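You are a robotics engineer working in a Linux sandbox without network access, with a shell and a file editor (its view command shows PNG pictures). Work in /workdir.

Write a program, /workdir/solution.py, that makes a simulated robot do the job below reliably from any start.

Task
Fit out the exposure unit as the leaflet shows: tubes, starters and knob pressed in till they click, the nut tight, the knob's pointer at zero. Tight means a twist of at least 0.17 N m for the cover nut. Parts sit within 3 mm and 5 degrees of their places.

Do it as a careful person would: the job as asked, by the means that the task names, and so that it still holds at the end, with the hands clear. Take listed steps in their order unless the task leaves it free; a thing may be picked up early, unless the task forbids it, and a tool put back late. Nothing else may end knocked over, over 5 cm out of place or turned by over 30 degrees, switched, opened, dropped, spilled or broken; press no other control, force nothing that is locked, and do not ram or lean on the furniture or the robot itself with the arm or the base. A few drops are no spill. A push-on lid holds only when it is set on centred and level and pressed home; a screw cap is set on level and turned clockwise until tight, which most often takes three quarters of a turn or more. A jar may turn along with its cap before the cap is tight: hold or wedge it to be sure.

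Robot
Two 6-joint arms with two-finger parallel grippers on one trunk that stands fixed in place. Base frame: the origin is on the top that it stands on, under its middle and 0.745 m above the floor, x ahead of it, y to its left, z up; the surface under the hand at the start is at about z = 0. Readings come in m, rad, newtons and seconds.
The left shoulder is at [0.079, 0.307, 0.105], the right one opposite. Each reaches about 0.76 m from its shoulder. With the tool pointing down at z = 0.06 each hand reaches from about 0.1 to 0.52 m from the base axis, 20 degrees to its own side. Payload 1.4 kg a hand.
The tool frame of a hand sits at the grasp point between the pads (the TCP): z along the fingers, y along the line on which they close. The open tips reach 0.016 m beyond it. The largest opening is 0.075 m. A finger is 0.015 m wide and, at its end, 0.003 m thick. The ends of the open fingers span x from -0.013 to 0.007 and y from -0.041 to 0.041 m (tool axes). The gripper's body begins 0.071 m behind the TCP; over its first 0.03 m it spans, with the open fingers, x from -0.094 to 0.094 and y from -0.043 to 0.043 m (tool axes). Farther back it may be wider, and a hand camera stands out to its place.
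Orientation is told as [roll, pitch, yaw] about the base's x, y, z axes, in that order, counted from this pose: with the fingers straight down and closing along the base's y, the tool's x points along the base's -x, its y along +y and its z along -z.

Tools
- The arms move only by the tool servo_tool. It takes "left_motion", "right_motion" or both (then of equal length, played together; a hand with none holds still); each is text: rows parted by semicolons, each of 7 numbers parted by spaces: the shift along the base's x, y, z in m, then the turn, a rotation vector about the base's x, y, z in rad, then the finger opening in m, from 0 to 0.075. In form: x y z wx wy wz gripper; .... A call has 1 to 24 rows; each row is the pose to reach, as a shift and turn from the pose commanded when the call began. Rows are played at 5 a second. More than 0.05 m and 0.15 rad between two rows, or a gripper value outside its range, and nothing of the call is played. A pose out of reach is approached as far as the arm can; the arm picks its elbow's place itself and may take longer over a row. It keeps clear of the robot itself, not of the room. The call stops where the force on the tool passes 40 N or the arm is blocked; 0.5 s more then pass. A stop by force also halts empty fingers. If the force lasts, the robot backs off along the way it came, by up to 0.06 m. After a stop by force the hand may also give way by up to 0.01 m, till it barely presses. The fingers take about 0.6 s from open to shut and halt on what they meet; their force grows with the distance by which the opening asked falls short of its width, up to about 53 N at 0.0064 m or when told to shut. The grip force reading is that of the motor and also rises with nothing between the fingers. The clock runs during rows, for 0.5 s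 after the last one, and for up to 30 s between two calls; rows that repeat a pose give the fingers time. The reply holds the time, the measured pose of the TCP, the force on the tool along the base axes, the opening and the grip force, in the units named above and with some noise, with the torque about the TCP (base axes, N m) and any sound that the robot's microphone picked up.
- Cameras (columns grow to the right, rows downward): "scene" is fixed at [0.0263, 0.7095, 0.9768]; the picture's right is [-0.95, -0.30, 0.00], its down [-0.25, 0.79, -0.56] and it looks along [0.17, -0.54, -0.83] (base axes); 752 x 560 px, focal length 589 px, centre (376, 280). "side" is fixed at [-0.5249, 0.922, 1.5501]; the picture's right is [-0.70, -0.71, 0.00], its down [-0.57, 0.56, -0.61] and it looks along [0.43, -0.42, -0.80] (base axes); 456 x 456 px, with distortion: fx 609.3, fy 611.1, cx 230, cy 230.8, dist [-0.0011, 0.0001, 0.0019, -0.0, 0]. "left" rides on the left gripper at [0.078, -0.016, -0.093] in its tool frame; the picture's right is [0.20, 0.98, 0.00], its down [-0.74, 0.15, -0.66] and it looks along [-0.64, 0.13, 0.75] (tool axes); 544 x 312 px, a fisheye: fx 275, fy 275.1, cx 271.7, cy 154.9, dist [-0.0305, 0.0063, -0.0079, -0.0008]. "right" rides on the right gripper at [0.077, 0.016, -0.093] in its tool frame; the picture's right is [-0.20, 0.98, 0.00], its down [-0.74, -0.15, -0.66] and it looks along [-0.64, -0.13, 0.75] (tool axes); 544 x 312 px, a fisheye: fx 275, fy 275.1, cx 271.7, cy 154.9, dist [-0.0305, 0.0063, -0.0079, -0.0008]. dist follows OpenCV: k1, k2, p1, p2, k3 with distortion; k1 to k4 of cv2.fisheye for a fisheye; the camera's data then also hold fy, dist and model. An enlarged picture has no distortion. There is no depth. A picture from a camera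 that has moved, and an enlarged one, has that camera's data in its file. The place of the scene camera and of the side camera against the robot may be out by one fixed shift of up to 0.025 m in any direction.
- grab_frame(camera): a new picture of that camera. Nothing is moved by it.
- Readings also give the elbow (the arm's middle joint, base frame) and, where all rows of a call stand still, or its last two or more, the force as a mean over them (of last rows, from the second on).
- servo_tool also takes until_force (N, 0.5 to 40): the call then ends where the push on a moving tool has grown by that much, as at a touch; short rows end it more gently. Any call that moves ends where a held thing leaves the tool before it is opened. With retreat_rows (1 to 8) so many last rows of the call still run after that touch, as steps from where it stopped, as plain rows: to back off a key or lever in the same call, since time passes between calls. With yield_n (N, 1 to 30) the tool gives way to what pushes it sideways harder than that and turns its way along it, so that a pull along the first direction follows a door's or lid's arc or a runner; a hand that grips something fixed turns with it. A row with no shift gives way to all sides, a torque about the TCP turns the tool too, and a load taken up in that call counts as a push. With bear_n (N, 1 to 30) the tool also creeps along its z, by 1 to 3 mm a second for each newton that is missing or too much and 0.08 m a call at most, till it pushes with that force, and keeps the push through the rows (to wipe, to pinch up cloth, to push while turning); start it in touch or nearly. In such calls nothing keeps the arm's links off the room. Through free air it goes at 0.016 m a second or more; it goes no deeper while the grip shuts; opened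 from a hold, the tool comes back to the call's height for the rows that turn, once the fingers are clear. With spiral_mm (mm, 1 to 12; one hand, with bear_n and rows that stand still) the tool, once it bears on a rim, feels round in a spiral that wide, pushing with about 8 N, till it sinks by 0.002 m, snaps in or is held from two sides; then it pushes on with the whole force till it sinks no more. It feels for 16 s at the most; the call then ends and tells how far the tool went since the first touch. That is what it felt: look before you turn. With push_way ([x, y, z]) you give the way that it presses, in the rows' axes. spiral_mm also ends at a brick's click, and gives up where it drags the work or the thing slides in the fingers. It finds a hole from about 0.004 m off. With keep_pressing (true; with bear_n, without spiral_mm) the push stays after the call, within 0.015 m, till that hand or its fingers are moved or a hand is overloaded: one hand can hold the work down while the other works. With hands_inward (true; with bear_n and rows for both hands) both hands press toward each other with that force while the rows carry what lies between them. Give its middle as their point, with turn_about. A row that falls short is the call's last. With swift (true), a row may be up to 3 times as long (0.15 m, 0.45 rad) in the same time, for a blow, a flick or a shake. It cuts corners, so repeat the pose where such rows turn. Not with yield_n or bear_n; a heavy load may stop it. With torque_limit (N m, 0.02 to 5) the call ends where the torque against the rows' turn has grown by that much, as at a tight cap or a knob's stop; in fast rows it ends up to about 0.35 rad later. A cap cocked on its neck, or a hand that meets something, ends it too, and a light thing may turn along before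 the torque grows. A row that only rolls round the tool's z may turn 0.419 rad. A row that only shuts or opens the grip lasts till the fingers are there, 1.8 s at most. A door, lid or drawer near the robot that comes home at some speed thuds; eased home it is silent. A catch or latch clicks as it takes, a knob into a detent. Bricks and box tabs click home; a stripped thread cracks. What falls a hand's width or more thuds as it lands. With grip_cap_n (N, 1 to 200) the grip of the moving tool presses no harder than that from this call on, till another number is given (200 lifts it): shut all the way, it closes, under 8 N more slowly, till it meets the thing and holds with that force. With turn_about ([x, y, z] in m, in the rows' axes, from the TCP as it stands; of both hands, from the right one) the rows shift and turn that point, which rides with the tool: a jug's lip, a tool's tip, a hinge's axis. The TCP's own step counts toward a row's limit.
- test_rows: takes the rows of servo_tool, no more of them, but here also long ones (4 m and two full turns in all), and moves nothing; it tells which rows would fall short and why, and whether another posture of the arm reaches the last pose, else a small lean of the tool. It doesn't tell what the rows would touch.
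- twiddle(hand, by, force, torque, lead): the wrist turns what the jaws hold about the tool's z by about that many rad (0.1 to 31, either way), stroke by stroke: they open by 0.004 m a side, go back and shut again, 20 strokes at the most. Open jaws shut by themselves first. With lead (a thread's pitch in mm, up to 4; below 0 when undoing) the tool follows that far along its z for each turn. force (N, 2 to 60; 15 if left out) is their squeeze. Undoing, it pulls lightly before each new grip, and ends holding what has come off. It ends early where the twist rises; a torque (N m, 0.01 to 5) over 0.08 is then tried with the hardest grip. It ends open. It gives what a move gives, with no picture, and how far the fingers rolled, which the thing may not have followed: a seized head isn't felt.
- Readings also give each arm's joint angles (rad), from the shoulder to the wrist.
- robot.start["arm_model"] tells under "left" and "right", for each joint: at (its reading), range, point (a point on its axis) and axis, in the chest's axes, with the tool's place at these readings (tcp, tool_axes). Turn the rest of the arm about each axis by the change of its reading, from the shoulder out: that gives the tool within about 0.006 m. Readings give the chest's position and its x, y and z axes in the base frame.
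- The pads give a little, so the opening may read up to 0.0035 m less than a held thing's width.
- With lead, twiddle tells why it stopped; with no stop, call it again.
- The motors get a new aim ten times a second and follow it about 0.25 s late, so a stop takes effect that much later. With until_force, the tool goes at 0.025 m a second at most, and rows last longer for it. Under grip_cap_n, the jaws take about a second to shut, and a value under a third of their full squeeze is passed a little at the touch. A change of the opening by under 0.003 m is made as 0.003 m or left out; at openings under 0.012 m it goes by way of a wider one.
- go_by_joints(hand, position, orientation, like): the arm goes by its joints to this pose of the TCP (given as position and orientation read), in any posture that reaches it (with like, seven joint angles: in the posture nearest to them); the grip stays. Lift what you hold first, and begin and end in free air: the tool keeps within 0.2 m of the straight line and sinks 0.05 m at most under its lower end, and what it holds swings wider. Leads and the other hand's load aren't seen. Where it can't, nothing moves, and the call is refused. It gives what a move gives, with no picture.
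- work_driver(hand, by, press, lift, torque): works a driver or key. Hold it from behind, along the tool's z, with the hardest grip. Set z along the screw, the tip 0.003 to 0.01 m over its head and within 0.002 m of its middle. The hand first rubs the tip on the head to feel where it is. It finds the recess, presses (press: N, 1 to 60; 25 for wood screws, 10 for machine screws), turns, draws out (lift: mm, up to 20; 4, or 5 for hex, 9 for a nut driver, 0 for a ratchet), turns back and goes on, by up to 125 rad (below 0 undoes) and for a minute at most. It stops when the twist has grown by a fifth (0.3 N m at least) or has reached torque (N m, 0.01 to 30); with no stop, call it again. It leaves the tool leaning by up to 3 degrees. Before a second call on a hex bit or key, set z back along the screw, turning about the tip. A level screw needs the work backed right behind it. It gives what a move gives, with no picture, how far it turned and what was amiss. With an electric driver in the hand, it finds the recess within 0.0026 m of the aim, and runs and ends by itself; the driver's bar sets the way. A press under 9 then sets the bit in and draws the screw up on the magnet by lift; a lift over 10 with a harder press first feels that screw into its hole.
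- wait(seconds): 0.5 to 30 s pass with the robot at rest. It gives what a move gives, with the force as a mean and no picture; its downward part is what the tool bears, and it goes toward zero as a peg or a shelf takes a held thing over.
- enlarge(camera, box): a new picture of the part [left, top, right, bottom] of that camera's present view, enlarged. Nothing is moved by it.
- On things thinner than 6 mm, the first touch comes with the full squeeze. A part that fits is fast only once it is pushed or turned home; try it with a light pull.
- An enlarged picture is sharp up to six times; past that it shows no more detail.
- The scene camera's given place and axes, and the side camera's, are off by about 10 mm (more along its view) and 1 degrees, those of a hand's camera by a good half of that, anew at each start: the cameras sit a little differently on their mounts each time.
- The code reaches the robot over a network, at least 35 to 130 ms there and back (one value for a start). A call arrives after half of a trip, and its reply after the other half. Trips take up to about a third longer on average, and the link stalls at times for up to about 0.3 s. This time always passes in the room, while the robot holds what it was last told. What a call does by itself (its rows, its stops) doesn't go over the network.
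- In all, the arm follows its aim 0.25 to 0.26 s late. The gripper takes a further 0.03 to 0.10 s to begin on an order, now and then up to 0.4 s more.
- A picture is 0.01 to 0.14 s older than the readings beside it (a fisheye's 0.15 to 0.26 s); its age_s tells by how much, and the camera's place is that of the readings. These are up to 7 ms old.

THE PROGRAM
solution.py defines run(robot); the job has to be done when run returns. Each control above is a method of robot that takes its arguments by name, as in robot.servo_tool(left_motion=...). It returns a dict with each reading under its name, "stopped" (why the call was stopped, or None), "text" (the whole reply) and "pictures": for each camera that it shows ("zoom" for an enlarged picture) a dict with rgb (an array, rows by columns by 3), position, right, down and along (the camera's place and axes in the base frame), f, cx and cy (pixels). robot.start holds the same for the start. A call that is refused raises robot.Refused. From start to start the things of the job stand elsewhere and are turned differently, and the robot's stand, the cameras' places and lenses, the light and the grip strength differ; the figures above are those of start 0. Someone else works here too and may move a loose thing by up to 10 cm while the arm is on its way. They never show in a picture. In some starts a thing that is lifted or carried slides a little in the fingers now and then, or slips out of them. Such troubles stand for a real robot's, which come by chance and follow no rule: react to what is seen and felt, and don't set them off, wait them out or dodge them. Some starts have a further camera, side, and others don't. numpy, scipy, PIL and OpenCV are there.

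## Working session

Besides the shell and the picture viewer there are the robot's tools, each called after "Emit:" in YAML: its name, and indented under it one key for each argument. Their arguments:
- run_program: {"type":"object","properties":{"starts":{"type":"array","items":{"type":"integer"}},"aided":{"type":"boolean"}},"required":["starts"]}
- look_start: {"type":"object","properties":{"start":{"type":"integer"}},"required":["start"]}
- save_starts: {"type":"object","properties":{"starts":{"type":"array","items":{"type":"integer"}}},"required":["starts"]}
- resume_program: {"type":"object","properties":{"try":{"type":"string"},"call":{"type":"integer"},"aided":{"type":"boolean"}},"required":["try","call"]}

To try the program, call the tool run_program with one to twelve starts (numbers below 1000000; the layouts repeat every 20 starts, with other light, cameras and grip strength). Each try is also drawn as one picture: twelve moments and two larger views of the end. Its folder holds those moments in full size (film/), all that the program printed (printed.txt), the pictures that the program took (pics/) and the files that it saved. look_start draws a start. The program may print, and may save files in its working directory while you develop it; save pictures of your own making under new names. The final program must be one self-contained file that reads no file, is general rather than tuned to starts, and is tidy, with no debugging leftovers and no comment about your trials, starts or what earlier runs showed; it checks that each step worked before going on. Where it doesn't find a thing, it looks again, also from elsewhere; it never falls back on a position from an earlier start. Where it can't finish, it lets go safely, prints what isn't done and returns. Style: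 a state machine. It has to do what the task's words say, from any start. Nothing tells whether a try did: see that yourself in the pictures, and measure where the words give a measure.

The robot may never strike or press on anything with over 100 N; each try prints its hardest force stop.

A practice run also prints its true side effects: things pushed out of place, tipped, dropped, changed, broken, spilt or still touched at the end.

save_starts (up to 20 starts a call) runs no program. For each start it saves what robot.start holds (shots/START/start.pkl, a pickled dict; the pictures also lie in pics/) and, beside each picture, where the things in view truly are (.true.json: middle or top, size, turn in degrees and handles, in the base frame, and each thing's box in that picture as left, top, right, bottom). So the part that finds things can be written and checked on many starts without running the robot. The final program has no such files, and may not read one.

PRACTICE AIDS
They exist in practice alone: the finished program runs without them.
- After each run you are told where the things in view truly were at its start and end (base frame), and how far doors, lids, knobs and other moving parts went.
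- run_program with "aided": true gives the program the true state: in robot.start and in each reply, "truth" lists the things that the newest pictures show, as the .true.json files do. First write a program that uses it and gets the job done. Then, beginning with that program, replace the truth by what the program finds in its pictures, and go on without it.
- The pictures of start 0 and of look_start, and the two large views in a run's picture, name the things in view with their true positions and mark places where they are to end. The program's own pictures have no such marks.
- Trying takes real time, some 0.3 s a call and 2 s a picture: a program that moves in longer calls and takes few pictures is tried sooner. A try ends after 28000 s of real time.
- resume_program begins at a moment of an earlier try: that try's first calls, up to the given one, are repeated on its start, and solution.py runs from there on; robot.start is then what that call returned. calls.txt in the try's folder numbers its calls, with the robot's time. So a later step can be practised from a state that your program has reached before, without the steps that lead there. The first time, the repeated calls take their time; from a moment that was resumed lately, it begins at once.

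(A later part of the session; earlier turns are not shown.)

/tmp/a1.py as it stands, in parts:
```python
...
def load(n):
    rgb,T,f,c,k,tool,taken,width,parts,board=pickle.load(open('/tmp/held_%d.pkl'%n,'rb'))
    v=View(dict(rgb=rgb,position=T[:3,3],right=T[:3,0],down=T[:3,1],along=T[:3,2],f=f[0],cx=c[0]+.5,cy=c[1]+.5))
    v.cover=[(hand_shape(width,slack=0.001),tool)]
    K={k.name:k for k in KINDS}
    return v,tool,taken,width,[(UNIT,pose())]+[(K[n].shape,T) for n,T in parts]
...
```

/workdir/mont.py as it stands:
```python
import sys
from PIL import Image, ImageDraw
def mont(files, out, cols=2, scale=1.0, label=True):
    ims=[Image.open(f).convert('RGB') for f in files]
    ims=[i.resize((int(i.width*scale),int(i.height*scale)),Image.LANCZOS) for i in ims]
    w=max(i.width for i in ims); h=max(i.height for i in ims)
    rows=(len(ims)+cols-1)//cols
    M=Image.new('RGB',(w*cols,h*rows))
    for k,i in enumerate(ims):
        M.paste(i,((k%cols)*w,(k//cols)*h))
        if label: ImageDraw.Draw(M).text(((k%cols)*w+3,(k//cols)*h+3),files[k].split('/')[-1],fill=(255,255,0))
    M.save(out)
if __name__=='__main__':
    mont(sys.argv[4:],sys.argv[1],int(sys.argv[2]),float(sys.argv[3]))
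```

View /tmp/m.png

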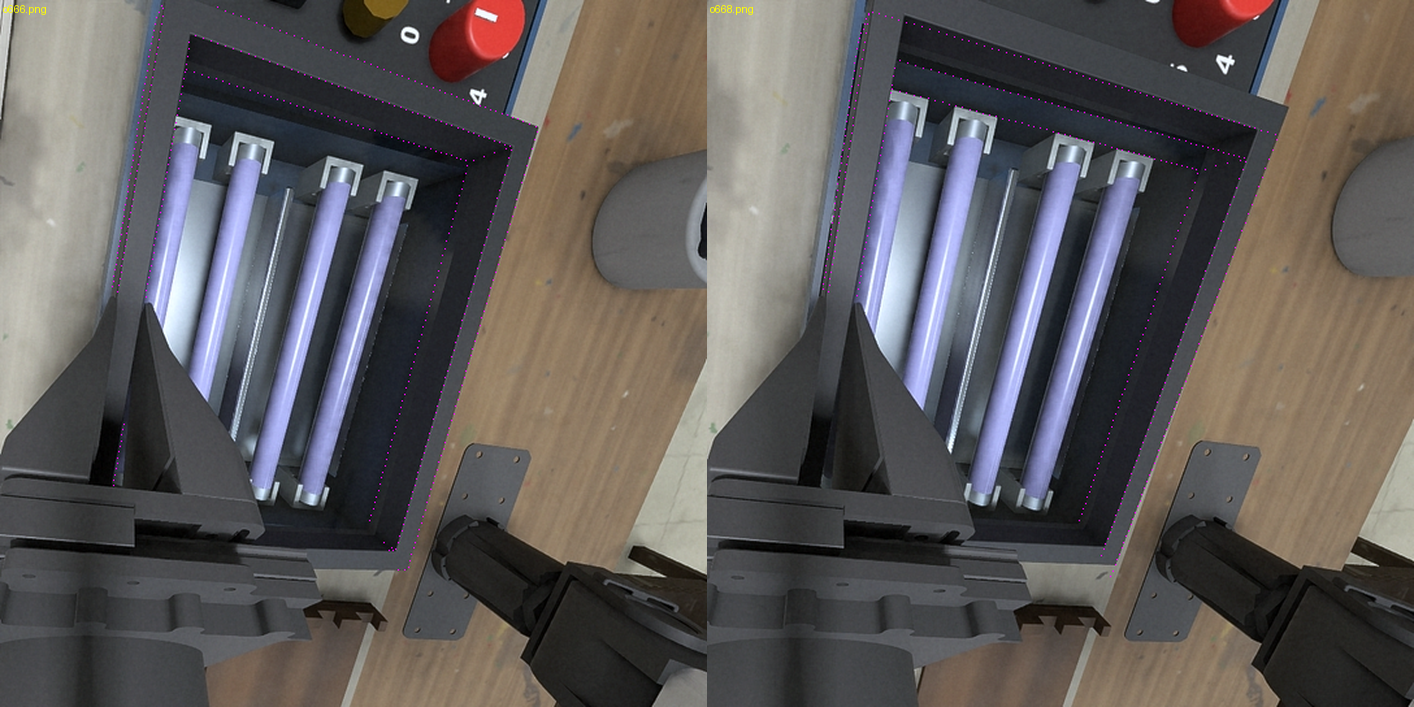

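```bash
cd /workdir; nproc; free -g | head -2; grep -n "TROUBLE\|STATE tighten\|PULL\|TEXT" runs/019_start18/log.txt | cut -c1-260 | head -70
```

```text
2
               total        used        free      shared  buff/cache   available
Mem:               3           0           3           0           0           3
96:[102]   TEXT servo_tool {} None ['heard: snap']
132:[133]   TEXT servo_tool {} None ['heard: snap']
168:[165]   TEXT servo_tool {} None ['heard: snap']
203:[196]   TEXT servo_tool {} None ['heard: snap']
269:[259]   TEXT servo_tool {} None ['heard: snap']
323:[306]   TEXT servo_tool {} None ['heard: snap']
378:[357]   TEXT servo_tool {} None ['heard: snap']
433:[404]   TEXT servo_tool {} None ['heard: snap']
500:[461]   TEXT servo_tool {} stopped in row 9 (right hand): the held thing left the tool; the commanded pose is now the measured one ['stopped in row 9 (right hand): the held thing left the tool; the commanded pose is now the measured one']
501:[461] TROUBLE Trouble('the right arm was stopped: stopped in row 9 (right hand): the held thing left the tool; the commanded pose is now the measured one')
524:[486]   TEXT servo_tool {} stopped in row 5 (right hand): the held thing left the tool; the commanded pose is now the measured one ['stopped in row 5 (right hand): the held thing left the tool; the commanded pose is now the measured one']
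525:[486] TROUBLE Trouble('the right arm was stopped: stopped in row 5 (right hand): the held thing left the tool; the commanded pose is now the measured one')
560:[525] STATE tighten t 1195 cpu 230
637:[676] TROUBLE Trouble('the nut does not get tight')
647:[685] STATE tighten t 1693 cpu 239
724:[835] TROUBLE Trouble('the nut does not get tight')
734:[845] STATE tighten t 2205 cpu 248
811:[998] TROUBLE Trouble('the nut does not get tight')
822:[1009] STATE tighten t 2716 cpu 256
899:[1161] TROUBLE Trouble('the nut does not get tight')
970:[1240] STATE tighten t 3368 cpu 278
1033:[1367]   PULL True [-0.01, 0.05, -0.04, 0.15, -0.04, 0.32, 0.19, 0.1, -0.02, 0.22, 0.59, 0.67]
1076:[1409]   TEXT servo_tool {} None ['heard: snap']
```

```bash
cd /workdir; grep -n "STROKE" runs/019_start18/log.txt | cut -c1-100 | awk 'NR%3==1' | head -70; for d in runs/019_start*; do echo $d $(grep -c STROKE $d/log.txt) $(grep STROKE $d/log.txt | head -1 | awk '{print $4}') $(grep PULL $d/log.txt | tail -1 | cut -c1-140); done
```

```text
567:[538]   STROKE False 31 [-0.05, -0.04, 0.03, -0.03]
576:[556]   STROKE False 31 [0.04, -0.06, 0.08, -0.05]
585:[574]   STROKE False 31 [0.05, -0.06, 0.04, -0.03]
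594:[592]   STROKE False 31 [0.04, -0.02, 0.04, -0.01]
603:[610]   STROKE False 31 [0.02, -0.02, 0.05, -0.03]
612:[628]   STROKE False 31 [0.06, -0.02, 0.02, -0.03]
621:[646]   STROKE False 31 [0.05, -0.01, 0.06, -0.06]
630:[664]   STROKE False 31 [0.06, -0.05, 0.06, -0.04]
654:[697]   STROKE False 31 [-0.04, 0.02, 0.07, -0.05]
663:[715]   STROKE False 31 [0.07, -0.01, 0.05, -0.05]
672:[733]   STROKE False 31 [0.02, -0.03, 0.04, -0.04]
681:[751]   STROKE False 31 [0.05, -0.01, 0.06, -0.07]
690:[769]   STROKE False 31 [0.04, -0.04, 0.04, -0.04]
699:[787]   STROKE False 31 [0.07, -0.05, 0.05, -0.03]
708:[805]   STROKE False 31 [0.05, -0.02, 0.04, -0.05]
717:[823]   STROKE False 31 [0.03, -0.01, 0.07, -0.04]
741:[860]   STROKE False 31 [-0.03, -0.05, 0.04, 0.0]
750:[878]   STROKE False 31 [0.05, -0.01, 0.01, -0.03]
759:[896]   STROKE False 31 [0.04, -0.06, 0.05, -0.02]
768:[914]   STROKE False 31 [0.06, -0.05, 0.03, -0.05]
777:[932]   STROKE False 31 [0.04, -0.05, 0.03, -0.05]
786:[950]   STROKE False 31 [0.06, -0.05, 0.04, -0.06]
795:[968]   STROKE False 31 [0.0, -0.02, 0.06, -0.06]
804:[986]   STROKE False 31 [0.06, -0.04, 0.06, -0.03]
829:[1023]   STROKE False 31 [-0.04, 0.05, 0.08, -0.06]
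838:[1041]   STROKE False 31 [0.05, -0.02, 0.07, -0.04]
847:[1059]   STROKE False 31 [0.05, -0.03, 0.03, -0.04]
856:[1077]   STROKE False 31 [0.03, -0.04, 0.06, -0.06]
865:[1095]   STROKE False 31 [0.04, -0.1, 0.03, -0.04]
874:[1113]   STROKE False 31 [0.07, -0.04, 0.05, -0.06]
883:[1131]   STROKE False 31 [0.06, -0.06, 0.06, -0.04]
892:[1149]   STROKE False 31 [0.06, -0.06, 0.06, -0.01]
977:[1251]   STROKE False 31 [-0.02, 0.03, 0.06, -0.03]
986:[1269]   STROKE False 31 [0.08, -0.01, 0.06, -0.07]
995:[1287]   STROKE False 31 [0.06, -0.08, 0.07, -0.03]
1004:[1305]   STROKE False 31 [0.03, -0.02, 0.08, -0.01]
1013:[1323]   STROKE False 31 [0.09, -0.03, 0.05, -0.04]
1022:[1341]   STROKE False 31 [0.0, -0.04, 0.01, -0.01]
1031:[1359]   STROKE True 31 [0.05, -0.04, 0.15, -0.04]
runs/019_start0 15 31 [604] PULL True [0.03, -0.03, 0.05, 0.02, 0.06, -0.02, 0.27, -0.03, -0.04, 0.07, 0.34, 0.42]
runs/019_start1 15 31 [631] PULL True [-0.06, 0.06, -0.02, 0.09, -0.04, 0.16, -0.09, 0.1, 0.01, 0.13, 0.43, 0.51]
runs/019_start10 19 25 [565] PULL True [0.05, -0.01, 0.07, -0.02, 0.06, -0.05, 0.23, -0.08, 0.0, 0.3, 0.54, 0.66]
runs/019_start11 15 31 [613] PULL True [0.07, -0.05, 0.05, -0.06, 0.09, -0.02, 0.3, -0.01, 0.04, 0.17, 0.42, 0.52]
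runs/019_start12 15 31 [610] PULL True [0.06, -0.02, 0.06, -0.02, 0.05, -0.01, 0.02, -0.03, 0.2, -0.03, 0.51, 0.65]
runs/019_start13 15 31 [585] PULL True [0.06, -0.03, 0.06, -0.04, 0.03, -0.02, 0.07, -0.02, 0.28, -0.03, 0.54, 0.6]
runs/019_start17 15 31 [708] PULL True [0.03, -0.09, 0.08, -0.06, 0.06, 0.01, 0.03, 0.0, 0.13, -0.08, 0.46, 0.56]
runs/019_start18 115 31 [1367] PULL True [-0.01, 0.05, -0.04, 0.15, -0.04, 0.32, 0.19, 0.1, -0.02, 0.22, 0.59, 0.67]
runs/019_start2 18 25 [664] PULL True [0.0, 0.07, -0.02, 0.04, -0.06, 0.12, -0.03, 0.19, 0.25, 0.3, 0.43, 0.51]
runs/019_start3 15 31 [604] PULL True [0.07, -0.05, 0.05, -0.06, 0.07, -0.01, 0.35, -0.05, -0.02, 0.28, 0.44, 0.55]
runs/019_start5 19 25 [702] PULL True [0.0, 0.02, -0.05, 0.11, 0.0, 0.24, -0.04, 0.12, -0.01, 0.15, 0.44, 0.57]
runs/019_start8 18 25 [598] PULL True [-0.06, 0.12, -0.04, 0.11, 0.09, 0.12, 0.05, 0.16, 0.24, 0.28, 0.39, 0.45]
```

```bash
cd /workdir; sed -n '488,566p;636,652p;898,975p' runs/019_start18/log.txt | cut -c1-200
```

```text
[449]   fingers right (0.075,) width 0.0746 0.0 moved (0.2 0.4 0.1)(0.0 0.0 0.0)
[450]   fit f0450_143_nut sup 0.66 n 85 moved (-1.0 2.8 -1.1)(1.1 -0.5 -0.0) pri (10.9 10.9 2.4) post (0.1 0.1 0.5)
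[451]   fingers right (np.float64(0.035199999999999995),) width 0.0356 0.1 moved (0.8 0.9 -0.6)(-0.0 0.2 -0.1)
[452]   slide right (-2.8 1.8 -29.9)(0.8 -0.5 -0.3) left (-1.7 1.2 0.2)(-0.0 0.2 -0.2) F [ 0.6 -1.4  0.8]
[453]   fit f0453_144_nut sup 0.65 n 93 moved (0.3 -0.4 0.1)(-0.6 0.1 0.0) pri (2.2 2.2 1.0) post (0.1 0.1 0.3)
[454]   slide right (-1.4 0.9 -19.7)(-0.6 0.3 -0.1) left (0.3 0.0 -0.4)(0.2 0.0 -0.1) F [1. 0. 3.]
[454]   home right (0.3 0.1 -0.5)(0.2 0.0 -0.1) -> (0.3 0.1 -0.5)(0.2 0.0 -0.1) in 0
[455]   fingers right (0, 200) width 0.0221 54.9 moved (-0.2 -0.1 -0.0)(-0.0 0.1 -0.0)
[456]   slide right (0.0 0.0 45.0)(0.0 0.0 0.0) left (-0.1 1.1 0.0)(-0.0 0.0 0.2) F [-0.5  0.7 -2. ]
[457]   fit f0457_145_nut sup 0.69 n 74 moved (0.7 0.4 0.2)(-0.5 0.2 -0.0) pri (0.7 0.7 1.0) post (0.1 0.0 0.3)
[457]   HOLD  grip (-1.1 0.2 0.3)(0.2 -0.4 0.0) truth-est (0.5 -0.2 0.9) yaw -149.0 tilt 0
[457] STATE shift t 1034 cpu 215
[461]   TEXT servo_tool {} stopped in row 9 (right hand): the held thing left the tool; the commanded pose is now the measured one ['stopped in row 9 (right hand): the held thing left the tool; the co
[461] TROUBLE Trouble('the right arm was stopped: stopped in row 9 (right hand): the held thing left the tool; the commanded pose is now the measured one')
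[461] STATE recover t 1050 cpu 215
[463]   fingers right (0.012,) width 0.0119 0.1 moved (0.1 0.8 0.0)(0.0 -0.0 0.1)
[464] STATE take_bearings t 1055 cpu 215
[466]  LOOK (0.0 0.0 30.0) left
[467]   fit f0467_146_unit sup 0.71 n 594 moved (-0.5 0.9 -0.2)(0.0 0.1 0.1) pri (2.6 2.5 0.7) post (0.3 0.3 0.3)
[467] STATE survey t 1065 cpu 216
[470]   fingers right (0.075,) width 0.0749 0.1 moved (-0.1 0.0 -0.1)(0.0 -0.0 -0.0)
[470]  LOOK (-75.4 -345.4 10.0) right
[472]  NOTE nut (-77.0 -346.4 8.0) up 1.00 sup 0.83 shown 1.00 truth-est (1.0 0.4 -0.0) yaw 58.0 tilt 0
[472] STATE choose t 1074 cpu 217
[472] STATE fetch t 1074 cpu 217 nut right cost 0.4 (-77.0 -346.4 8.0) -> (0.0 -122.0 67.0) grip (-3.7 0.0 11.2) z [ 0.4067  0.     -0.9135]
[475]   fit f0475_147_nut sup 0.78 n 113 moved (0.6 0.2 0.6)(-0.7 -0.3 0.0) pri (4.2 4.1 1.1) post (0.1 0.2 0.2)
[476]   fingers right (np.float64(0.035199999999999995),) width 0.0350 0.1 moved (0.5 0.4 -0.0)(0.0 -0.2 -0.1)
[477]   slide right (-0.7 -0.2 -30.0)(-1.0 0.1 0.0) left (-0.7 0.4 -0.2)(-0.1 0.6 0.2) F [-0.6 -1.1  2.1]
[478]   fit f0478_148_nut sup 0.67 n 131 moved (-0.0 0.8 0.4)(0.2 -0.1 -0.0) pri (2.0 1.8 0.8) post (0.1 0.2 0.2)
[479]   slide right (-0.8 1.2 -19.8)(0.1 0.6 0.2) left (0.9 0.6 1.4)(-0.1 -0.1 0.1) F [-1.1 -2.3  3.6]
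[480]   home right (0.9 0.6 1.4)(-0.1 -0.1 0.1) -> (-0.4 -0.8 -0.5)(-0.2 0.6 -0.2) in 1
[481]   fingers right (0, 200) width 0.0215 55.0 moved (-0.1 0.3 -0.1)(0.0 -0.0 0.0)
[482]   slide right (0.0 0.0 45.0)(0.0 0.0 0.0) left (1.0 -0.2 0.2)(-0.2 -0.1 0.0) F [-0.1 -0.6 -1.8]
[483]   fit f0483_149_nut sup 0.83 n 91 moved (-0.4 -1.7 -0.2)(-0.0 0.1 0.0) pri (0.4 1.0 1.0) post (0.1 0.2 0.1)
[483]   HOLD (-77.9 -224.9 -9.7)(-0.5 -0.6 -0.0) grip (2.6 0.0 0.7)(-0.1 -0.4 -0.0) truth-est (0.9 -0.1 -0.3) yaw 51.0 tilt 1
[483] STATE seat t 1095 cpu 220
[486]   TEXT servo_tool {} stopped in row 5 (right hand): the held thing left the tool; the commanded pose is now the measured one ['stopped in row 5 (right hand): the held thing left the tool; the co
[486] TROUBLE Trouble('the right arm was stopped: stopped in row 5 (right hand): the held thing left the tool; the commanded pose is now the measured one')
[486] STATE recover t 1104 cpu 220
[488]   fingers right (0.012,) width 0.0119 0.1 moved (-0.1 0.1 -0.0)(0.0 -0.0 0.0)
[489] STATE take_bearings t 1109 cpu 220
[492]  LOOK (0.0 0.0 30.0) left
[493]   fit f0493_150_unit sup 0.70 n 417 moved (0.3 -0.3 0.1)(-0.0 -0.0 -0.1) pri (1.2 1.3 0.5) post (0.3 0.4 0.3)
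[493] STATE survey t 1119 cpu 220
[494]  LOOK (0.4 -119.8 10.0) left
[496]  NOTE nut (10.4 -157.0 63.0) up 1.00 sup 0.73 shown 1.00 truth-est (1.6 -1.0 0.0) yaw 65.0 tilt 180
[496] STATE choose t 1124 cpu 222
[496] STATE fetch t 1124 cpu 222 nut right cost 0.8 (10.4 -157.0 63.0) -> (0.0 -122.0 67.0) grip (3.7 0.0 11.2) z [ 0.4067 -0.     -0.9135]
[500]   fingers right (0.075,) width 0.0746 0.1 moved (0.9 1.6 0.7)(0.2 -0.2 0.6)
[501]   fit f0501_151_nut sup 0.53 n 107 moved (0.3 -0.6 -4.8)(-0.4 0.2 0.0) pri (10.8 10.8 2.3) post (0.1 0.3 0.3)
[502]   fingers right (np.float64(0.035199999999999995),) width 0.0347 0.1 moved (0.1 0.3 0.2)(0.1 -0.0 0.1)
[503]   slide right (-1.3 -2.2 -36.6)(-0.8 0.3 -0.2) left (0.7 0.2 -0.8)(-0.1 -0.1 -0.1) F [-0.9 -0.3  1.4]
[504]   fit f0504_152_nut sup 0.46 n 116 moved (-0.1 0.0 -0.1)(0.0 0.0 -0.0) pri (1.8 1.7 0.9) post (0.1 0.3 0.2)
[505]   slide right (0.6 0.2 -20.8)(-0.1 -0.0 -0.1) left (1.1 1.2 -3.3)(0.4 -0.3 -0.1) F [ 0.7 -1.6  5.5]
[509]   home right (1.2 1.2 -3.3)(0.4 -0.3 -0.1) -> (0.8 1.4 -3.1)(0.0 0.4 0.3) in 4
[510]   fingers right (0, 200) width 0.0224 55.4 moved (4.8 7.0 0.2)(1.8 -1.2 0.5)
[511]   slide right (0.0 0.0 45.0)(0.0 0.0 0.0) left (-0.5 0.4 1.4)(0.1 -0.1 -0.3) F [-1.1  0.3 -2.7]
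[512]   fit f0512_153_nut sup 0.35 n 95 moved (-0.1 -0.4 -0.6)(-1.0 0.1 -0.0) pri (0.4 1.0 1.0) post (0.2 0.4 0.2)
[512]   HOLD (15.9 -28.7 38.9)(0.3 -1.1 0.0) grip (1.1 -0.0 3.7)(-0.1 1.0 0.0) truth-est (0.1 -0.3 5.1) yaw 64.0 tilt 179
[512] STATE seat t 1158 cpu 226
[515]   fit f0515_154_unit sup 0.75 n 353 moved (-0.3 0.3 -0.1)(0.1 0.1 -0.1) pri (1.2 1.1 0.8) post (0.5 0.2 0.3)
[516]   fit f0516_155_unit sup 0.80 n 346 moved (-0.2 0.1 0.1)(-0.0 -0.0 0.1) pri (0.5 0.2 0.3) post (0.2 0.1 0.2)
[516]   fit f0516_156_nut sup 0.39 n 83 moved (-0.4 0.1 -0.5)(0.0 0.7 0.0) pri (1.0 0.3 1.0) post (0.4 0.1 0.2)
[516]   HOLD (1.4 -0.0 25.2)(0.2 -0.3 0.0) grip (1.2 0.1 3.6)(0.0 0.8 -0.0) truth-est (0.6 0.0 4.8) yaw -12.0 tilt 180
[517]   slide right (6.9 -4.7 -9.1)(9.8 17.6 0.1) left (1.9 -0.2 0.5)(0.3 -0.0 -0.3) F [-2.9 -1.7 -2. ]
[518]   fit f0518_157_unit sup 0.79 n 308 moved (-0.4 0.5 0.1)(0.0 0.0 0.1) pri (1.1 0.8 0.7) post (0.2 0.1 0.2)
[518]   fit f0518_158_nut sup 0.37 n 84 moved (-0.6 0.1 -0.4)(0.1 0.7 0.1) pri (1.0 0.4 1.0) post (0.4 0.1 0.4)
[518]   HOLD (2.0 -2.5 15.0)(9.7 17.4 -0.0) grip (1.1 0.0 3.7)(0.1 0.8 0.0) truth-est (1.0 -0.5 5.0) yaw -10.0 tilt 160
[519]   home right (1.7 0.4 0.5)(0.3 -0.0 -0.2) -> (-0.5 0.3 0.9)(-0.0 -0.5 1.9) in 1
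[522]   GROPE (0.1 -0.2 0.9)(0.3 0.3 0.0) F [ 0.2 -0.2  1.1]
[522] STATE release t 1190 cpu 230
[524]   fingers right (0.034100000000000005,) width 0.0343 0.0 moved (0.3 -0.3 0.1)(-0.0 0.0 -0.0)
[525] STATE tighten t 1195 cpu 230
[528]   fingers right (np.float64(0.035199999999999995),) width 0.0343 0.2 moved (0.1 -0.1 0.0)(-0.0 0.0 -0.0)
[529]   fit f0529_159_unit sup 0.80 n 465 moved (0.3 0.6 -0.4)(-0.1 -0.1 -0.0) pri (1.5 1.4 0.7) post (0.3 0.3 0.3)
[530]   slide right (0.1 -0.6 -30.9)(-0.3 0.2 -0.0) left (-1.9 0.9 -0.6)(-0.1 -0.0 0.3) F [0.5 1.  1. ]
[532]   home right (-1.9 0.9 -0.6)(-0.1 -0.0 0.3) -> (-0.4 0.6 1.6)(0.1 -0.0 -0.1) in 2
[533]   fingers right (0, 25) width 0.0228 20.9 moved (-0.1 0.0 0.1)(0.0 -0.0 -0.0)
[536]   fingers right (np.float64(0.035199999999999995), 25) width 0.0347 0.1 moved (0.2 0.2 0.0)(0.0 -0.2 -0.2)
[676]   STROKE False 31 [0.06, -0.04, 0.08, -0.05]
[676] TROUBLE Trouble('the nut does not get tight')
[676] STATE recover t 1675 cpu 234
[678]   fingers right (np.float64(0.035199999999999995),) width 0.0356 0.0 moved (-0.0 0.0 0.1)(-0.0 0.0 -0.0)
[679] STATE take_bearings t 1680 cpu 234
[681]  LOOK (0.0 0.0 30.0) left
[682]   fit f0682_160_unit sup 0.64 n 501 moved (-0.6 0.5 -0.6)(0.1 0.2 0.1) pri (1.6 1.4 0.7) post (0.3 0.3 0.3)
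[682] STATE survey t 1689 cpu 234
[683]  LOOK (0.1 -122.2 10.0) left
[685]  NOTE nut (0.1 -122.4 58.2) up 1.00 sup 0.60 shown 0.96 truth-est (-0.1 1.4 4.8) yaw -14.0 tilt 180
[685] STATE choose t 1693 cpu 236
[685] STATE tighten t 1693 cpu 239
[689]   fingers right (np.float64(0.035199999999999995),) width 0.0356 0.1 moved (-0.2 0.2 -0.0)(-0.1 -0.0 0.1)
[690]   fit f0690_161_unit sup 0.80 n 477 moved (-0.3 0.6 0.1)(0.0 -0.0 0.1) pri (1.2 1.0 0.7) post (0.3 0.3 0.3)
[691]   slide right (0.5 -1.2 -29.1)(0.0 0.3 -0.4) left (0.6 -1.0 1.0)(0.1 0.3 -0.4) F [-0.8 -0.9  1.1]
[691]   home right (0.6 -1.0 1.0)(0.1 0.3 -0.4) -> (0.6 -1.0 1.0)(0.1 0.3 -0.4) in 0
[692]   fingers right (0, 25) width 0.0228 27.1 moved (-0.3 -0.2 -1.5)(-0.1 0.2 -0.1)
[1161]   STROKE False 31 [0.06, -0.03, 0.04, -0.06]
[1161] TROUBLE Trouble('the nut does not get tight')
[1161] STATE recover t 3207 cpu 260
[1163]   fingers right (np.float64(0.035199999999999995),) width 0.0350 0.2 moved (0.0 0.0 0.0)(0.0 0.0 0.0)
[1164] STATE take_bearings t 3212 cpu 260
[1166]   fingers right (0.075,) width 0.0749 0.1 moved (1.1 0.1 0.6)(0.5 0.2 -0.3)
[1166]  LOOK (0.0 0.0 30.0) right
[1167]   fit f1167_166_unit sup 0.71 n 563 moved (-0.0 -0.7 -0.5)(-0.1 0.0 -0.0) pri (1.1 0.9 0.7) post (0.3 0.2 0.3)
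[1167] STATE survey t 3219 cpu 261
[1168]  LOOK (0.5 -122.3 10.0) right
[1170]  NOTE nut (-9.5 -130.2 74.0) up -1.00 sup 0.85 shown 1.00 truth-est (10.5 9.2 -11.0) yaw 6.0 tilt 180
[1170] STATE choose t 3222 cpu 262
[1170] STATE fetch t 3222 cpu 265 nut right cost 18.4 (-9.5 -130.2 74.0) -> (105.7 -372.6 11.8) grip (10.4 0.0 -0.6) z [-0.0232 -0.3247 -0.9455]
[1172]   fit f1172_167_nut sup 0.80 n 146 moved (9.5 8.4 -11.1)(-0.3 0.2 0.0) pri (4.1 4.1 4.1) post (0.2 0.3 0.0)
[1173]   fingers right (np.float64(0.035199999999999995),) width 0.0350 0.2 moved (-0.5 0.3 -0.2)(-0.0 -0.0 0.1)
[1174]   slide right (7.9 8.9 -40.9)(-0.4 0.5 0.2) left (-1.6 0.4 -1.7)(-0.4 0.5 0.1) F [ 0.2 -1.7  1.3]
[1175]   fit f1175_168_nut sup 0.83 n 43 moved (0.5 0.4 0.4)(0.1 -0.2 0.0) pri (1.8 1.7 1.2) post (0.5 0.7 0.3)
[1176]   slide right (-1.1 0.8 -21.4)(-0.3 0.3 0.1) left (-1.4 -1.1 -2.8)(-0.4 0.7 0.3) F [0.8 0.  1.7]
[1180]   home right (-1.4 -1.1 -2.9)(-0.4 0.7 0.3) -> (-0.8 -1.1 -1.8)(-0.4 0.4 0.1) in 4
[1181]   fingers right (0, 200) width 0.0221 54.9 moved (-0.2 0.2 0.0)(-0.0 -0.0 -0.1)
[1182]   slide right (0.0 0.0 45.0)(0.0 0.0 0.0) left (-0.1 0.9 3.0)(0.6 -0.4 0.3) F [-1.4  0.9 -2. ]
[1183]   fit f1183_169_nut sup 0.86 n 99 moved (-0.4 -0.8 -1.2)(0.1 0.1 -0.0) pri (0.6 0.9 1.0) post (0.2 0.2 0.1)
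[1183]   HOLD  grip (-2.2 0.0 -3.1)(0.2 -0.5 0.0) truth-est (0.5 0.4 0.2) yaw -10.0 tilt 179
[1183] STATE shift t 3246 cpu 267
[1187]   fit f1187_170_nut sup 0.66 n 99 moved (-0.1 -1.2 0.9)(0.0 0.0 -0.2) pri (0.3 1.0 1.0) post (0.1 0.1 0.3)
[1188]   slide right (0.6 -0.5 -24.4)(-0.5 0.0 0.1) left (-1.2 0.5 0.2)(0.2 0.1 0.0) F [0.2 0.  1.5]
[1189]   GROPE  F [0.6 0.3 4.5]
[1191]   fingers right (0.0335,) width 0.0333 0.1 moved (0.1 -0.2 0.0)(-0.0 -0.1 -0.1)
[1192] STATE choose t 3268 cpu 268
[1192] STATE fetch t 3268 cpu 270 nut right cost 8.4 (105.7 -372.9 11.8) -> (97.6 -375.5 8.9) grip (-7.9 0.0 10.6) z [ 0.5653 -0.2766 -0.7771]
[1196]   fingers right (0.075,) width 0.0749 0.2 moved (0.1 0.2 -1.0)(0.1 -0.1 -0.1)
[1197]   fit f1197_171_nut sup 0.85 n 86 moved (0.1 0.2 0.7)(-0.0 -0.0 0.1) pri (4.2 4.1 1.0) post (0.1 0.1 0.5)
[1198]   fingers right (np.float64(0.035199999999999995),) width 0.0347 0.1 moved (0.1 -0.1 -0.2)(0.1 0.2 -0.3)
[1199]   slide right (-0.1 -0.4 -27.7)(-0.1 -0.4 0.1) left (-0.9 0.6 -0.8)(-0.1 -0.1 0.0) F [0.4 0.3 2. ]
[1200]   fit f1200_172_nut sup 0.85 n 96 moved (0.0 -0.3 0.4)(-0.2 -0.0 -0.1) pri (1.8 1.7 0.9) post (0.0 0.1 0.3)
[1201]   slide right (-0.9 0.3 -20.4)(-0.3 -0.1 -0.1) left (0.7 0.3 -2.3)(-0.3 -0.2 -0.2) F [1.6 0.7 3.5]
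[1205]   home right (0.7 0.2 -2.3)(-0.3 -0.2 -0.2) -> (-0.6 0.7 -1.0)(-0.0 -0.4 0.4) in 4
[1206]   fingers right (0, 200) width 0.0215 55.0 moved (-3.0 0.4 -1.2)(-0.3 0.7 0.3)
[1207]   slide right (0.0 0.0 45.0)(0.0 0.0 0.0) left (1.8 -1.1 3.0)(1.2 0.1 -1.5) F [-0.4 -0.1 -1.8]
[1208]   fit f1208_173_nut sup 0.79 n 92 moved (0.0 0.3 1.3)(-0.0 0.0 0.1) pri (0.3 1.0 1.0) post (0.1 0.0 0.3)
[1208]   HOLD  grip (0.4 0.0 1.0)(0.1 0.0 -0.0) truth-est (0.9 0.4 -1.0) yaw -3.0 tilt 88
[1208] STATE shift t 3298 cpu 272
[1212]   fit f1212_174_nut sup 0.66 n 92 moved (-0.5 0.1 -0.6)(0.5 0.9 -0.0) pri (0.9 0.5 1.0) post (0.3 0.2 0.1)
[1213]   slide right (-0.8 0.6 -24.0)(-0.1 -0.9 -0.0) left (-0.3 0.4 -0.6)(-0.1 -0.2 -0.2) F [ 0.  -0.3  1.1]
[1214]   GROPE  F [-0.1 -0.5  3.1]
[1216]   fingers right (0.0335,) width 0.0333 0.0 moved (-0.1 0.6 -0.1)(-0.0 -0.0 0.0)
[1217] STATE choose t 3320 cpu 273
[1217] STATE fetch t 3320 cpu 274 nut right cost 0.5 (99.1 -375.9 8.0) -> (0.0 -122.0 67.0) grip (-3.7 0.0 11.2) z [ 0.4067  0.     -0.9135]
[1219]   fingers right (0.075,) width 0.0749 0.1 moved (0.1 -0.7 -0.0)(-0.0 0.0 -0.0)
[1220]   fit f1220_175_nut sup 0.70 n 112 moved (-0.4 0.1 0.9)(0.3 0.0 -0.0) pri (4.2 4.1 0.9) post (0.2 0.1 0.2)
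[1221]   fingers right (np.float64(0.035199999999999995),) width 0.0347 0.1 moved (0.1 -0.5 0.1)(0.1 -0.0 0.0)
[1222]   slide right (-0.5 -0.0 -29.3)(0.1 -0.1 -0.3) left (-0.7 0.2 -0.8)(0.1 0.3 -0.2) F [-0.5  0.7  1.7]
[1223]   fit f1223_176_nut sup 0.63 n 131 moved (0.0 -0.4 0.4)(-0.4 0.1 0.0) pri (1.8 1.7 0.9) post (0.2 0.1 0.2)
[1224]   slide right (-0.7 -0.2 -20.4)(-0.3 0.4 -0.2) left (-0.7 -0.1 -0.1)(-0.0 0.3 -0.2) F [-0.1 -1.   0.1]
[1224]   home right (-0.7 -0.1 -0.1)(-0.0 0.3 -0.2) -> (-0.7 -0.1 -0.1)(-0.0 0.3 -0.2) in 0
[1225]   fingers right (0, 200) width 0.0215 55.0 moved (0.2 -0.0 -0.5)(0.0 -0.1 -0.1)
[1226]   slide right (0.0 0.0 45.0)(0.0 0.0 0.0) left (0.6 -0.1 0.6)(-0.1 -0.1 0.0) F [-0.4 -0.2 -2.2]
[1227]   fit f1227_177_nut sup 0.77 n 89 moved (-0.6 0.3 0.6)(-0.1 0.3 0.0) pri (0.9 0.5 1.0) post (0.2 0.1 0.1)
[1227]   HOLD (97.5 -253.4 -9.8)(0.1 0.4 0.0) grip (1.2 0.0 -0.4)(0.2 -0.4 -0.0) truth-est (0.5 1.4 -1.2) yaw 40.0 tilt 0
[1227] STATE seat t 3335 cpu 275
[1230]   fit f1230_178_unit sup 0.73 n 356 moved (0.2 -0.5 0.1)(-0.0 -0.0 -0.1) pri (1.1 0.9 0.8) post (0.4 0.2 0.3)
[1231]   fit f1231_179_unit sup 0.81 n 345 moved (-0.2 0.0 0.0)(-0.0 0.0 0.1) pri (0.4 0.2 0.3) post (0.2 0.1 0.2)
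[1231]   fit f1231_180_nut sup 0.77 n 79 moved (-0.5 -0.0 0.5)(-0.0 0.2 0.0) pri (1.0 0.3 1.0) post (0.3 0.1 0.2)
[1231]   HOLD (0.3 0.4 24.5)(0.1 -0.1 0.0) grip (1.1 0.0 -0.3)(0.0 -0.4 0.0) truth-est (0.7 0.6 -0.5) yaw 66.0 tilt 0
[1232]   slide right (6.7 -4.4 -8.9)(9.9 17.4 0.0) left (0.8 1.7 -0.1)(0.0 0.0 -0.1) F [-3.3 -0.7 -1.2]
[1233]   fit f1233_181_unit sup 0.80 n 377 moved (0.5 -0.3 0.0)(-0.0 -0.0 -0.1) pri (1.1 0.8 0.7) post (0.2 0.1 0.2)
[1233]   fit f1233_182_nut sup 0.78 n 78 moved (-0.3 -0.1 0.6)(-0.2 0.1 0.1) pri (1.0 0.3 1.0) post (0.3 0.1 0.3)
[1233]   HOLD (2.7 -3.6 15.6)(9.8 17.3 -0.0) grip (1.1 0.0 -0.4)(0.2 -0.3 -0.0) truth-est (0.3 0.6 -0.6) yaw 66.0 tilt 20
[1234]   home right (1.0 1.5 -0.1)(0.1 0.1 -0.2) -> (-0.3 0.6 -0.2)(0.2 -0.1 0.2) in 1
[1237]   GROPE (0.7 -0.1 6.3)(0.4 -0.5 0.0) F [-1.2 -0.5  5.9]
[1237] STATE release t 3363 cpu 278
[1239]   fingers right (0.0335,) width 0.0333 0.1 moved (-0.0 0.1 -0.0)(-0.0 -0.0 0.0)
[1240] STATE tighten t 3368 cpu 278
[1243]   fingers right (np.float64(0.035199999999999995),) width 0.0363 0.0 moved (0.4 -0.9 -0.0)(-0.3 -0.2 -0.0)
[1244]   fit f1244_183_unit sup 0.83 n 477 moved (0.6 0.1 -0.2)(-0.0 -0.0 -0.0) pri (1.4 1.3 0.7) post (0.3 0.3 0.3)
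[1245]   slide right (-0.4 0.6 -30.1)(0.1 0.2 -0.2) left (-0.2 -0.2 0.2)(0.1 0.2 0.1) F [-0.1 -0.8  1.7]
[1245]   home right (-0.3 -0.2 0.2)(0.1 0.2 0.1) -> (-0.3 -0.2 0.2)(0.1 0.2 0.1) in 0
[1246]   fingers right (0, 25) width 0.0231 21.6 moved (-0.9 -0.1 -0.2)(-0.1 0.2 -0.0)
```

```bash
cd /workdir; ls runs/019_start18/f0{501,504,512,516,518}*nut* runs/019_start18/f1172*; python3 mont.py /tmp/m.png 3 0.7 runs/019_start18/f0{501,504,512,516,518}*nut* runs/019_start18/f1172*;  grep -n "TROUBLE\|REFUSED" runs/019_start{11,17,12,2,5}/log.txt | cut -c1-260
```

```text
runs/019_start18/f0501_151_nut.jpg
runs/019_start18/f0504_152_nut.jpg
runs/019_start18/f0512_153_nut.jpg
runs/019_start18/f0516_156_nut.jpg
runs/019_start18/f0518_158_nut.jpg
runs/019_start18/f1172_167_nut.jpg
runs/019_start11/log.txt:639:[668] REFUSED servo_tool row 1 steps farther than a row can; nothing moved
runs/019_start11/log.txt:641:[668] TROUBLE Refused('row 1 steps farther than a row can; nothing moved')
runs/019_start11/log.txt:665:[695] REFUSED servo_tool row 1 steps farther than a row can; nothing moved
runs/019_start11/log.txt:667:[695] TROUBLE Refused('row 1 steps farther than a row can; nothing moved')
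runs/019_start17/log.txt:460:[430] TROUBLE Trouble('the timer cover is not where it was')
runs/019_start17/log.txt:487:[488] TROUBLE Trouble('no timer cover was found')
runs/019_start17/log.txt:515:[545] TROUBLE Trouble('no timer cover was found')
runs/019_start12/log.txt:605:[631] TROUBLE Trouble('the knob is not where it was')
runs/019_start12/log.txt:624:[658] TROUBLE Trouble('the knob is not where it was')
runs/019_start2/log.txt:256:[261] TROUBLE Trouble('the starter is not where it was')
runs/019_start5/log.txt:693:[754] TROUBLE Trouble('the left arm was stopped: stopped in row 7 (left hand): the held thing left the tool; the commanded pose is now the measured one')
```

View /tmp/m.png

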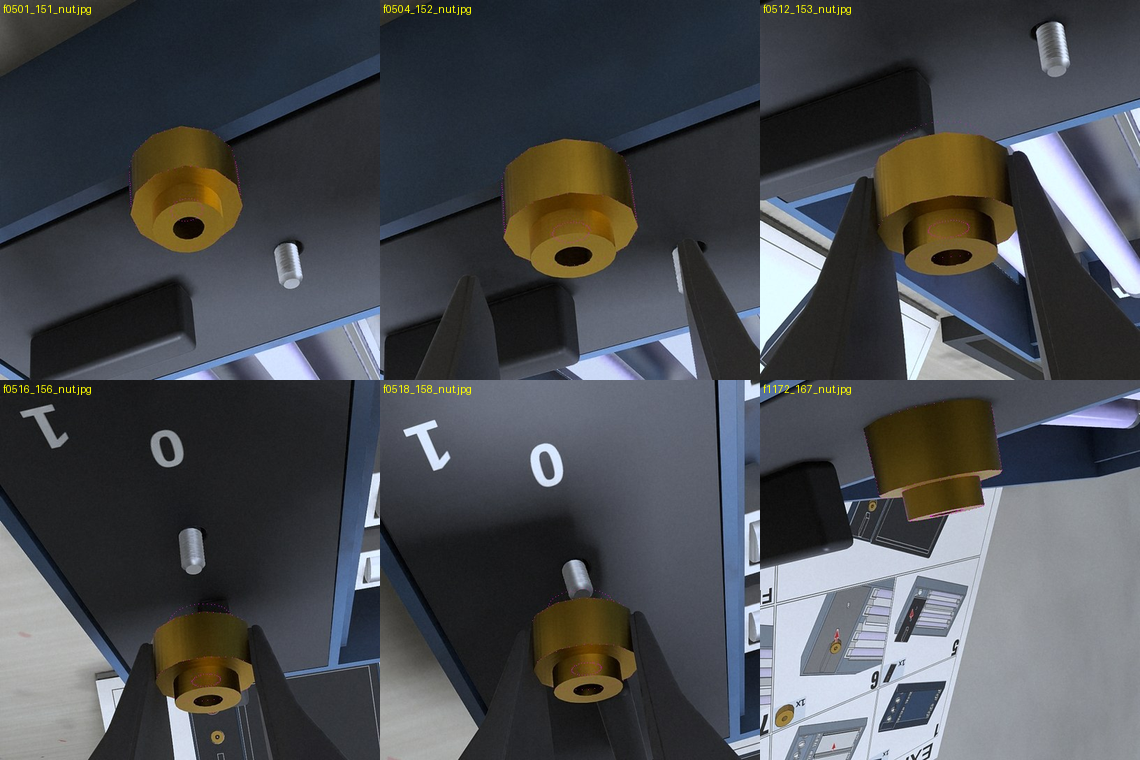

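```bash
cd /workdir; sed -n '628,642p' runs/019_start11/log.txt | cut -c1-220; echo; sed -n '452,530p' runs/019_start17/log.txt | cut -c1-200; grep -n "NOTE.*cover" runs/019_start17/log.txt; python3 - <<'EOF'
import pickle,re
tr=pickle.load(open('/workdir/runs/019_start11/trace.pkl','rb'))
for e in tr:
    if 662<e['n']<670: print(e['n'],e['name'],e['aim0'],e['brace0'],e['q0'],e['load'],e['kw'][e['name']+'_motion'][:200])
EOF
```

```text
[653]  RESULT knob truth-est (1.0 0.0 0.0) yaw -89.0 tilt 0
[653] STATE choose t 1544 cpu 238
[653] STATE fetch t 1544 cpu 238 pane left cost 1.8 (165.2 367.3 9.0) -> (0.0 41.0 60.0) grip (-35.3 -113.0 13.7) z [ 0.5299 -0.     -0.848 ]
[657]   fingers left (0.075,) width 0.0749 0.0 moved (-0.2 0.2 0.0)(0.1 -0.0 0.2)
[658]   fit f0658_170_pane sup 0.80 n 195 moved (2.8 -3.6 -0.3)(0.1 -0.1 -0.3) pri (4.4 4.2 1.4) post (0.6 0.5 0.7)
[659]   fingers left (np.float64(0.024),) width 0.0242 0.2 moved (-0.3 0.4 0.0)(0.1 -0.0 0.2)
[660]   slide left (2.5 -4.9 -29.4)(-0.2 -0.4 -0.8) left (-0.4 -0.4 -0.7)(0.2 0.1 0.1) F [-0.2 -0.1  0. ]
[661]   fit f0661_171_pane sup 0.81 n 189 moved (-0.2 0.5 -0.3)(0.0 -0.0 0.0) pri (2.2 1.9 1.1) post (0.6 0.5 0.5)
[662]   slide left (-0.6 0.1 -21.0)(0.2 0.0 0.1) left (1.7 1.0 -0.6)(-0.1 -0.6 -0.1) F [-0.4  0.4  5.1]
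[666]   home left (1.8 1.0 -0.6)(-0.1 -0.6 -0.1) -> (-4.6 -2.5 -0.4)(-1.0 1.2 -0.2) in 4
[667]   fingers left (0, 200) width 0.0118 52.6 moved (1.5 0.9 0.0)(0.3 -0.3 0.0)
[668] REFUSED servo_tool row 1 steps farther than a row can; nothing moved
[668]   slide left (0.0 0.0 45.0)(0.0 0.0 0.0) left (0.0 0.0 45.0)(0.0 0.0 0.0) F [-0.3  1.   6.6]
[668] TROUBLE Refused('row 1 steps farther than a row can; nothing moved')
[668] STATE recover t 1571 cpu 239

[425]   fit f0425_130_starter sup 0.70 n 83 moved (0.1 0.1 -2.8)(-0.6 0.5 -0.0) pri (3.0 3.0 3.0) post (0.1 0.1 0.6)
[425]   SITS True starter truth-est (-0.0 0.0 0.5) yaw -10.0 tilt 0
[426]   fit f0426_131_unit sup 0.69 n 598 moved (0.0 -0.0 0.0)(0.0 -0.0 -0.0) pri (0.2 0.2 0.3) post (0.2 0.1 0.2)
[427]   fit f0427_132_starter sup 0.67 n 70 moved (-0.1 0.2 -3.0)(-0.6 -0.9 -0.0) pri (3.0 3.0 3.0) post (0.2 0.2 0.7)
[427]   SITS True starter truth-est (0.0 0.0 0.5) yaw -45.0 tilt 0
[427] STATE choose t 958 cpu 201
[427] STATE fetch t 958 cpu 202 timer cover left cost 1.1 (61.3 -217.2 13.0) -> (0.0 -122.0 60.0) grip (34.3 0.0 13.2) z [ 0.4067  0.     -0.9135]
[430]   fit f0430_133_timercover sup 0.09 n 190 moved (9.3 -0.7 0.7)(0.3 -1.1 -0.1) pri (4.1 4.1 1.2) post (0.8 0.7 1.0)
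[430] TROUBLE Trouble('the timer cover is not where it was')
[430] STATE recover t 967 cpu 203
[430] STATE take_bearings t 967 cpu 203
[432]  LOOK (0.0 0.0 30.0) left
[433]   fit f0433_134_unit sup 0.68 n 532 moved (-0.4 -0.4 -0.1)(0.0 0.1 -0.2) pri (1.1 1.1 0.7) post (0.3 0.4 0.4)
[433] STATE survey t 975 cpu 203
[434]  LOOK (61.3 -217.2 10.0) left
[436]  LOOK (150.0 -110.0 10.0) left
[440]   fingers right (0.075,) width 0.0750 0.1 moved (0.2 0.1 0.1)(-0.1 -0.0 0.0)
[440]  LOOK (150.0 -330.0 10.0) right
[443]  LOOK (-40.0 -110.0 10.0) left
[445]  LOOK (-40.0 -330.0 10.0) left
[450]  LOOK (-250.0 -110.0 10.0) right
[455]  LOOK (-250.0 -330.0 10.0) left
[458]  LOOK (150.0 110.0 10.0) left
[460]  LOOK (-40.0 110.0 10.0) left
[463]  LOOK (150.0 -550.0 10.0) right
[465]  LOOK (-40.0 -550.0 10.0) right
[468]  LOOK (-250.0 110.0 10.0) right
[472]  LOOK (-250.0 -550.0 10.0) left
[475]  LOOK (150.0 330.0 10.0) left
[478]  LOOK (-40.0 330.0 10.0) left
[481]  LOOK (-250.0 330.0 10.0) left
[483]  LOOK (150.0 550.0 10.0) left
[485]  LOOK (-40.0 550.0 10.0) left
[487]  LOOK (-250.0 550.0 10.0) left
[488] STATE choose t 1178 cpu 278
[488] TROUBLE Trouble('no timer cover was found')
[488] STATE recover t 1178 cpu 278
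[488] STATE take_bearings t 1178 cpu 278
[490]  LOOK (0.0 0.0 30.0) left
[491]   fit f0491_135_unit sup 0.67 n 547 moved (-0.1 0.1 -0.1)(0.1 -0.0 -0.1) pri (1.1 1.0 0.7) post (0.3 0.3 0.4)
[491] STATE survey t 1187 cpu 279
[492]  LOOK (61.3 -217.2 10.0) left
[494]  LOOK (150.0 -110.0 10.0) left
[498]  LOOK (150.0 -330.0 10.0) right
[500]  LOOK (-40.0 -110.0 10.0) right
[503]  LOOK (-40.0 -330.0 10.0) right
[505]  LOOK (-250.0 -110.0 10.0) right
[506]   LEADS [('timer cover', '(-38.1 -213.1)')]
[507]  LOOK (-38.1 -213.1 10.0) right
[511]  LOOK (-250.0 -330.0 10.0) left
[514]  LOOK (150.0 110.0 10.0) left
[516]  LOOK (-40.0 110.0 10.0) left
[519]  LOOK (150.0 -550.0 10.0) right
[522]  LOOK (-40.0 -550.0 10.0) right
[525]  LOOK (-250.0 110.0 10.0) right
[530]  LOOK (-250.0 -550.0 10.0) left
[533]  LOOK (150.0 330.0 10.0) left
[536]  LOOK (-40.0 330.0 10.0) left
[538]  LOOK (-250.0 330.0 10.0) left
[540]  LOOK (150.0 550.0 10.0) left
[542]  LOOK (-40.0 550.0 10.0) left
[544]  LOOK (-250.0 550.0 10.0) left
[545] STATE choose t 1402 cpu 357
[545] TROUBLE Trouble('no timer cover was found')
[545] STATE recover t 1402 cpu 357
[545] STATE take_bearings t 1402 cpu 357
[546]  LOOK (0.0 0.0 30.0) left
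[547]   fit f0547_136_unit sup 0.71 n 763 moved (-0.1 -0.2 0.1)(-0.0 -0.0 -0.0) pri (1.2 0.9 0.6) post (0.3 0.3 0.3)
[547] STATE survey t 1409 cpu 357
[549]  LOOK (61.3 -217.2 10.0) left
[550]   LEADS [('timer cover', '(-43.4 -206.8)')]
[551]  LOOK (-43.4 -206.8 10.0) left
[552]   MARKS timer cover (0.0 0.0 0.0)(0.5 -1.7 180.0)
[552]  NOTE timer cover (-37.2 -213.7 13.0) up 1.00 sup 0.67 shown 0.84 truth-est (0.2 0.7 -0.0) yaw -88.0 tilt 0
[552] STATE choose t 1435 cpu 376
[552] STATE fetch t 1435 cpu 376 timer cover left cost 0.7 (-37.2 -213.7 13.0) -> (0.0 -122.0 60.0) grip (35.5 0.0 13.7) z [ 0.2756  0.     -0.9613]
[555]   fit f0555_137_timercover sup 0.37 n 211 moved (-0.8 0.1 -0.8)(0.3 -0.3 -0.1) pri (4.1 4.1 1.1) post (0.4 0.2 0.7)
[556]   fingers left (np.float64(0.0215),) width 0.0221 0.1 moved (0.3 0.0 -0.2)(0.1 -0.0 0.3)
[557]   slide left (-0.4 -1.7 -26.0)(-0.3 -0.7 -0.6) left (-1.2 0.6 -3.4)(0.3 0.1 -0.2) F [ 0.3 -0.4  1. ]
37:[48]  NOTE timer cover (61.3 -217.2 13.0) up 1.00 sup 0.63 shown 0.99 truth-est (-1.3 0.2 -0.0) yaw -90.0 tilt 0
525:[552]  NOTE timer cover (-37.2 -213.7 13.0) up 1.00 sup 0.67 shown 0.84 truth-est (0.2 0.7 -0.0) yaw -88.0 tilt 0
663 left [-0.46935208  0.58601911  1.53776858  0.48182771  1.31741334 -0.47642696] [ 0.00000000e+00 -4.80174914e-03 -2.71718291e-03 -2.59593266e-03
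 -3.51296853e-04 -5.28548559e-19] [-0.47551579  0.55866636  1.51833777  0.50549142  1.3103929  -0.4633419 ] [0.    0.    0.    0.    0.    0.016] 0.00165 0.00084 -0.00047 0.00463 -0.00913 0.00000 0.02400; 0.00165 0.00084 -0.00047 0.00463 -0.00913 0.00000 0.02400; 0.00165 0.00084 -0.00047 0.00463 -0.00913 0.00000 0.02400
664 left [-0.46935208  0.58601911  1.54366933  0.46572603  1.31741334 -0.47642696] [ 0.00000000e+00 -4.80214698e-03 -2.71758075e-03 -2.63234923e-03
 -3.49527031e-04  7.52165257e-20] [-0.47478234  0.56000913  1.51601884  0.50746507  1.31309817 -0.46227946] [0.    0.    0.    0.    0.    0.016] 0.00155 0.00079 -0.00032 0.00433 -0.00852 0.00000 0.02400; 0.00155 0.00079 -0.00032 0.00433 -0.00852 0.00000 0.02400; 0.00155 0.00079 -0.00032 0.00433 -0.00852 0.00000 0.02400
665 left [-0.46935208  0.58601911  1.54878237  0.45109729  1.31741334 -0.47642696] [ 0.00000000e+00 -4.80322197e-03 -2.71865574e-03 -2.67343743e-03
 -3.47489501e-04  2.79182059e-19] [-0.47528859  0.55887222  1.51853614  0.50457365  1.3114081  -0.46302383] [0.    0.    0.    0.    0.    0.016] 0.00151 0.00077 -0.00033 0.00427 -0.00841 0.00000 0.02400; 0.00151 0.00077 -0.00033 0.00427 -0.00841 0.00000 0.02400; 0.00151 0.00077 -0.00033 0.00427 -0.00841 0.00000 0.02400
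666 left [-0.46935208  0.58601911  1.55398242  0.43651166  1.31741334 -0.47642696] [ 0.00000000e+00 -4.80406406e-03 -2.71949783e-03 -2.71372667e-03
 -3.45449009e-04 -5.28548559e-20] [-0.47455591  0.55905888  1.51926304  0.50279596  1.3130555  -0.46302183] [0.    0.    0.    0.    0.    0.016] 0.00135 0.00074 -0.00011 0.00450 -0.00729 -0.00109 0.02400; 0.00135 0.00074 -0.00011 0.00450 -0.00729 -0.00109 0.02400; 0.00135 0.00074 -0.00011 0.00450 -0.00729 -0.00109 0.02400
667 left [-0.46935208  0.58601911  1.55784467  0.42448937  1.31741334 -0.47776971] [ 0.00000000e+00 -4.80526159e-03 -2.72069536e-03 -2.74856088e-03
 -3.43650225e-04  4.33680869e-20] [-0.4755097   0.55817243  1.53265919  0.45574825  1.31140084 -0.46274812] [0.    0.    0.    0.    0.    0.016] 0.00000 0.00000 0.00000 0.00000 0.00000 0.00000 0.00000; 0.00000 0.00000 0.00000 0.00000 0.00000 0.00000 0.00000; 0.00000 0.00000 0.00000 0.00000 0.00000 0.00000 0.00000
669 left [-0.46935208  0.58601911  1.55784467  0.42448937  1.31741334 -0.47776971] [ 0.00000000e+00 -4.80526159e-03 -2.72069536e-03 -2.74856088e-03
 -3.43650225e-04  4.33680869e-20] [-0.47501345  0.55930014  1.53289309  0.44730472  1.31346301 -0.46334516] [-0.         -0.         -2.         -0.01816202  0.113       0.02861313] 0.01282 0.01086 0.03422 0.04549 -0.07934 0.00950 0.00000; 0.01282 0.01086 0.03422 0.04549 -0.07934 0.00950 0.00000; 0.01282 0.01086 0.03422 0.04549 -0.07934 0.00950 0.00000
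```

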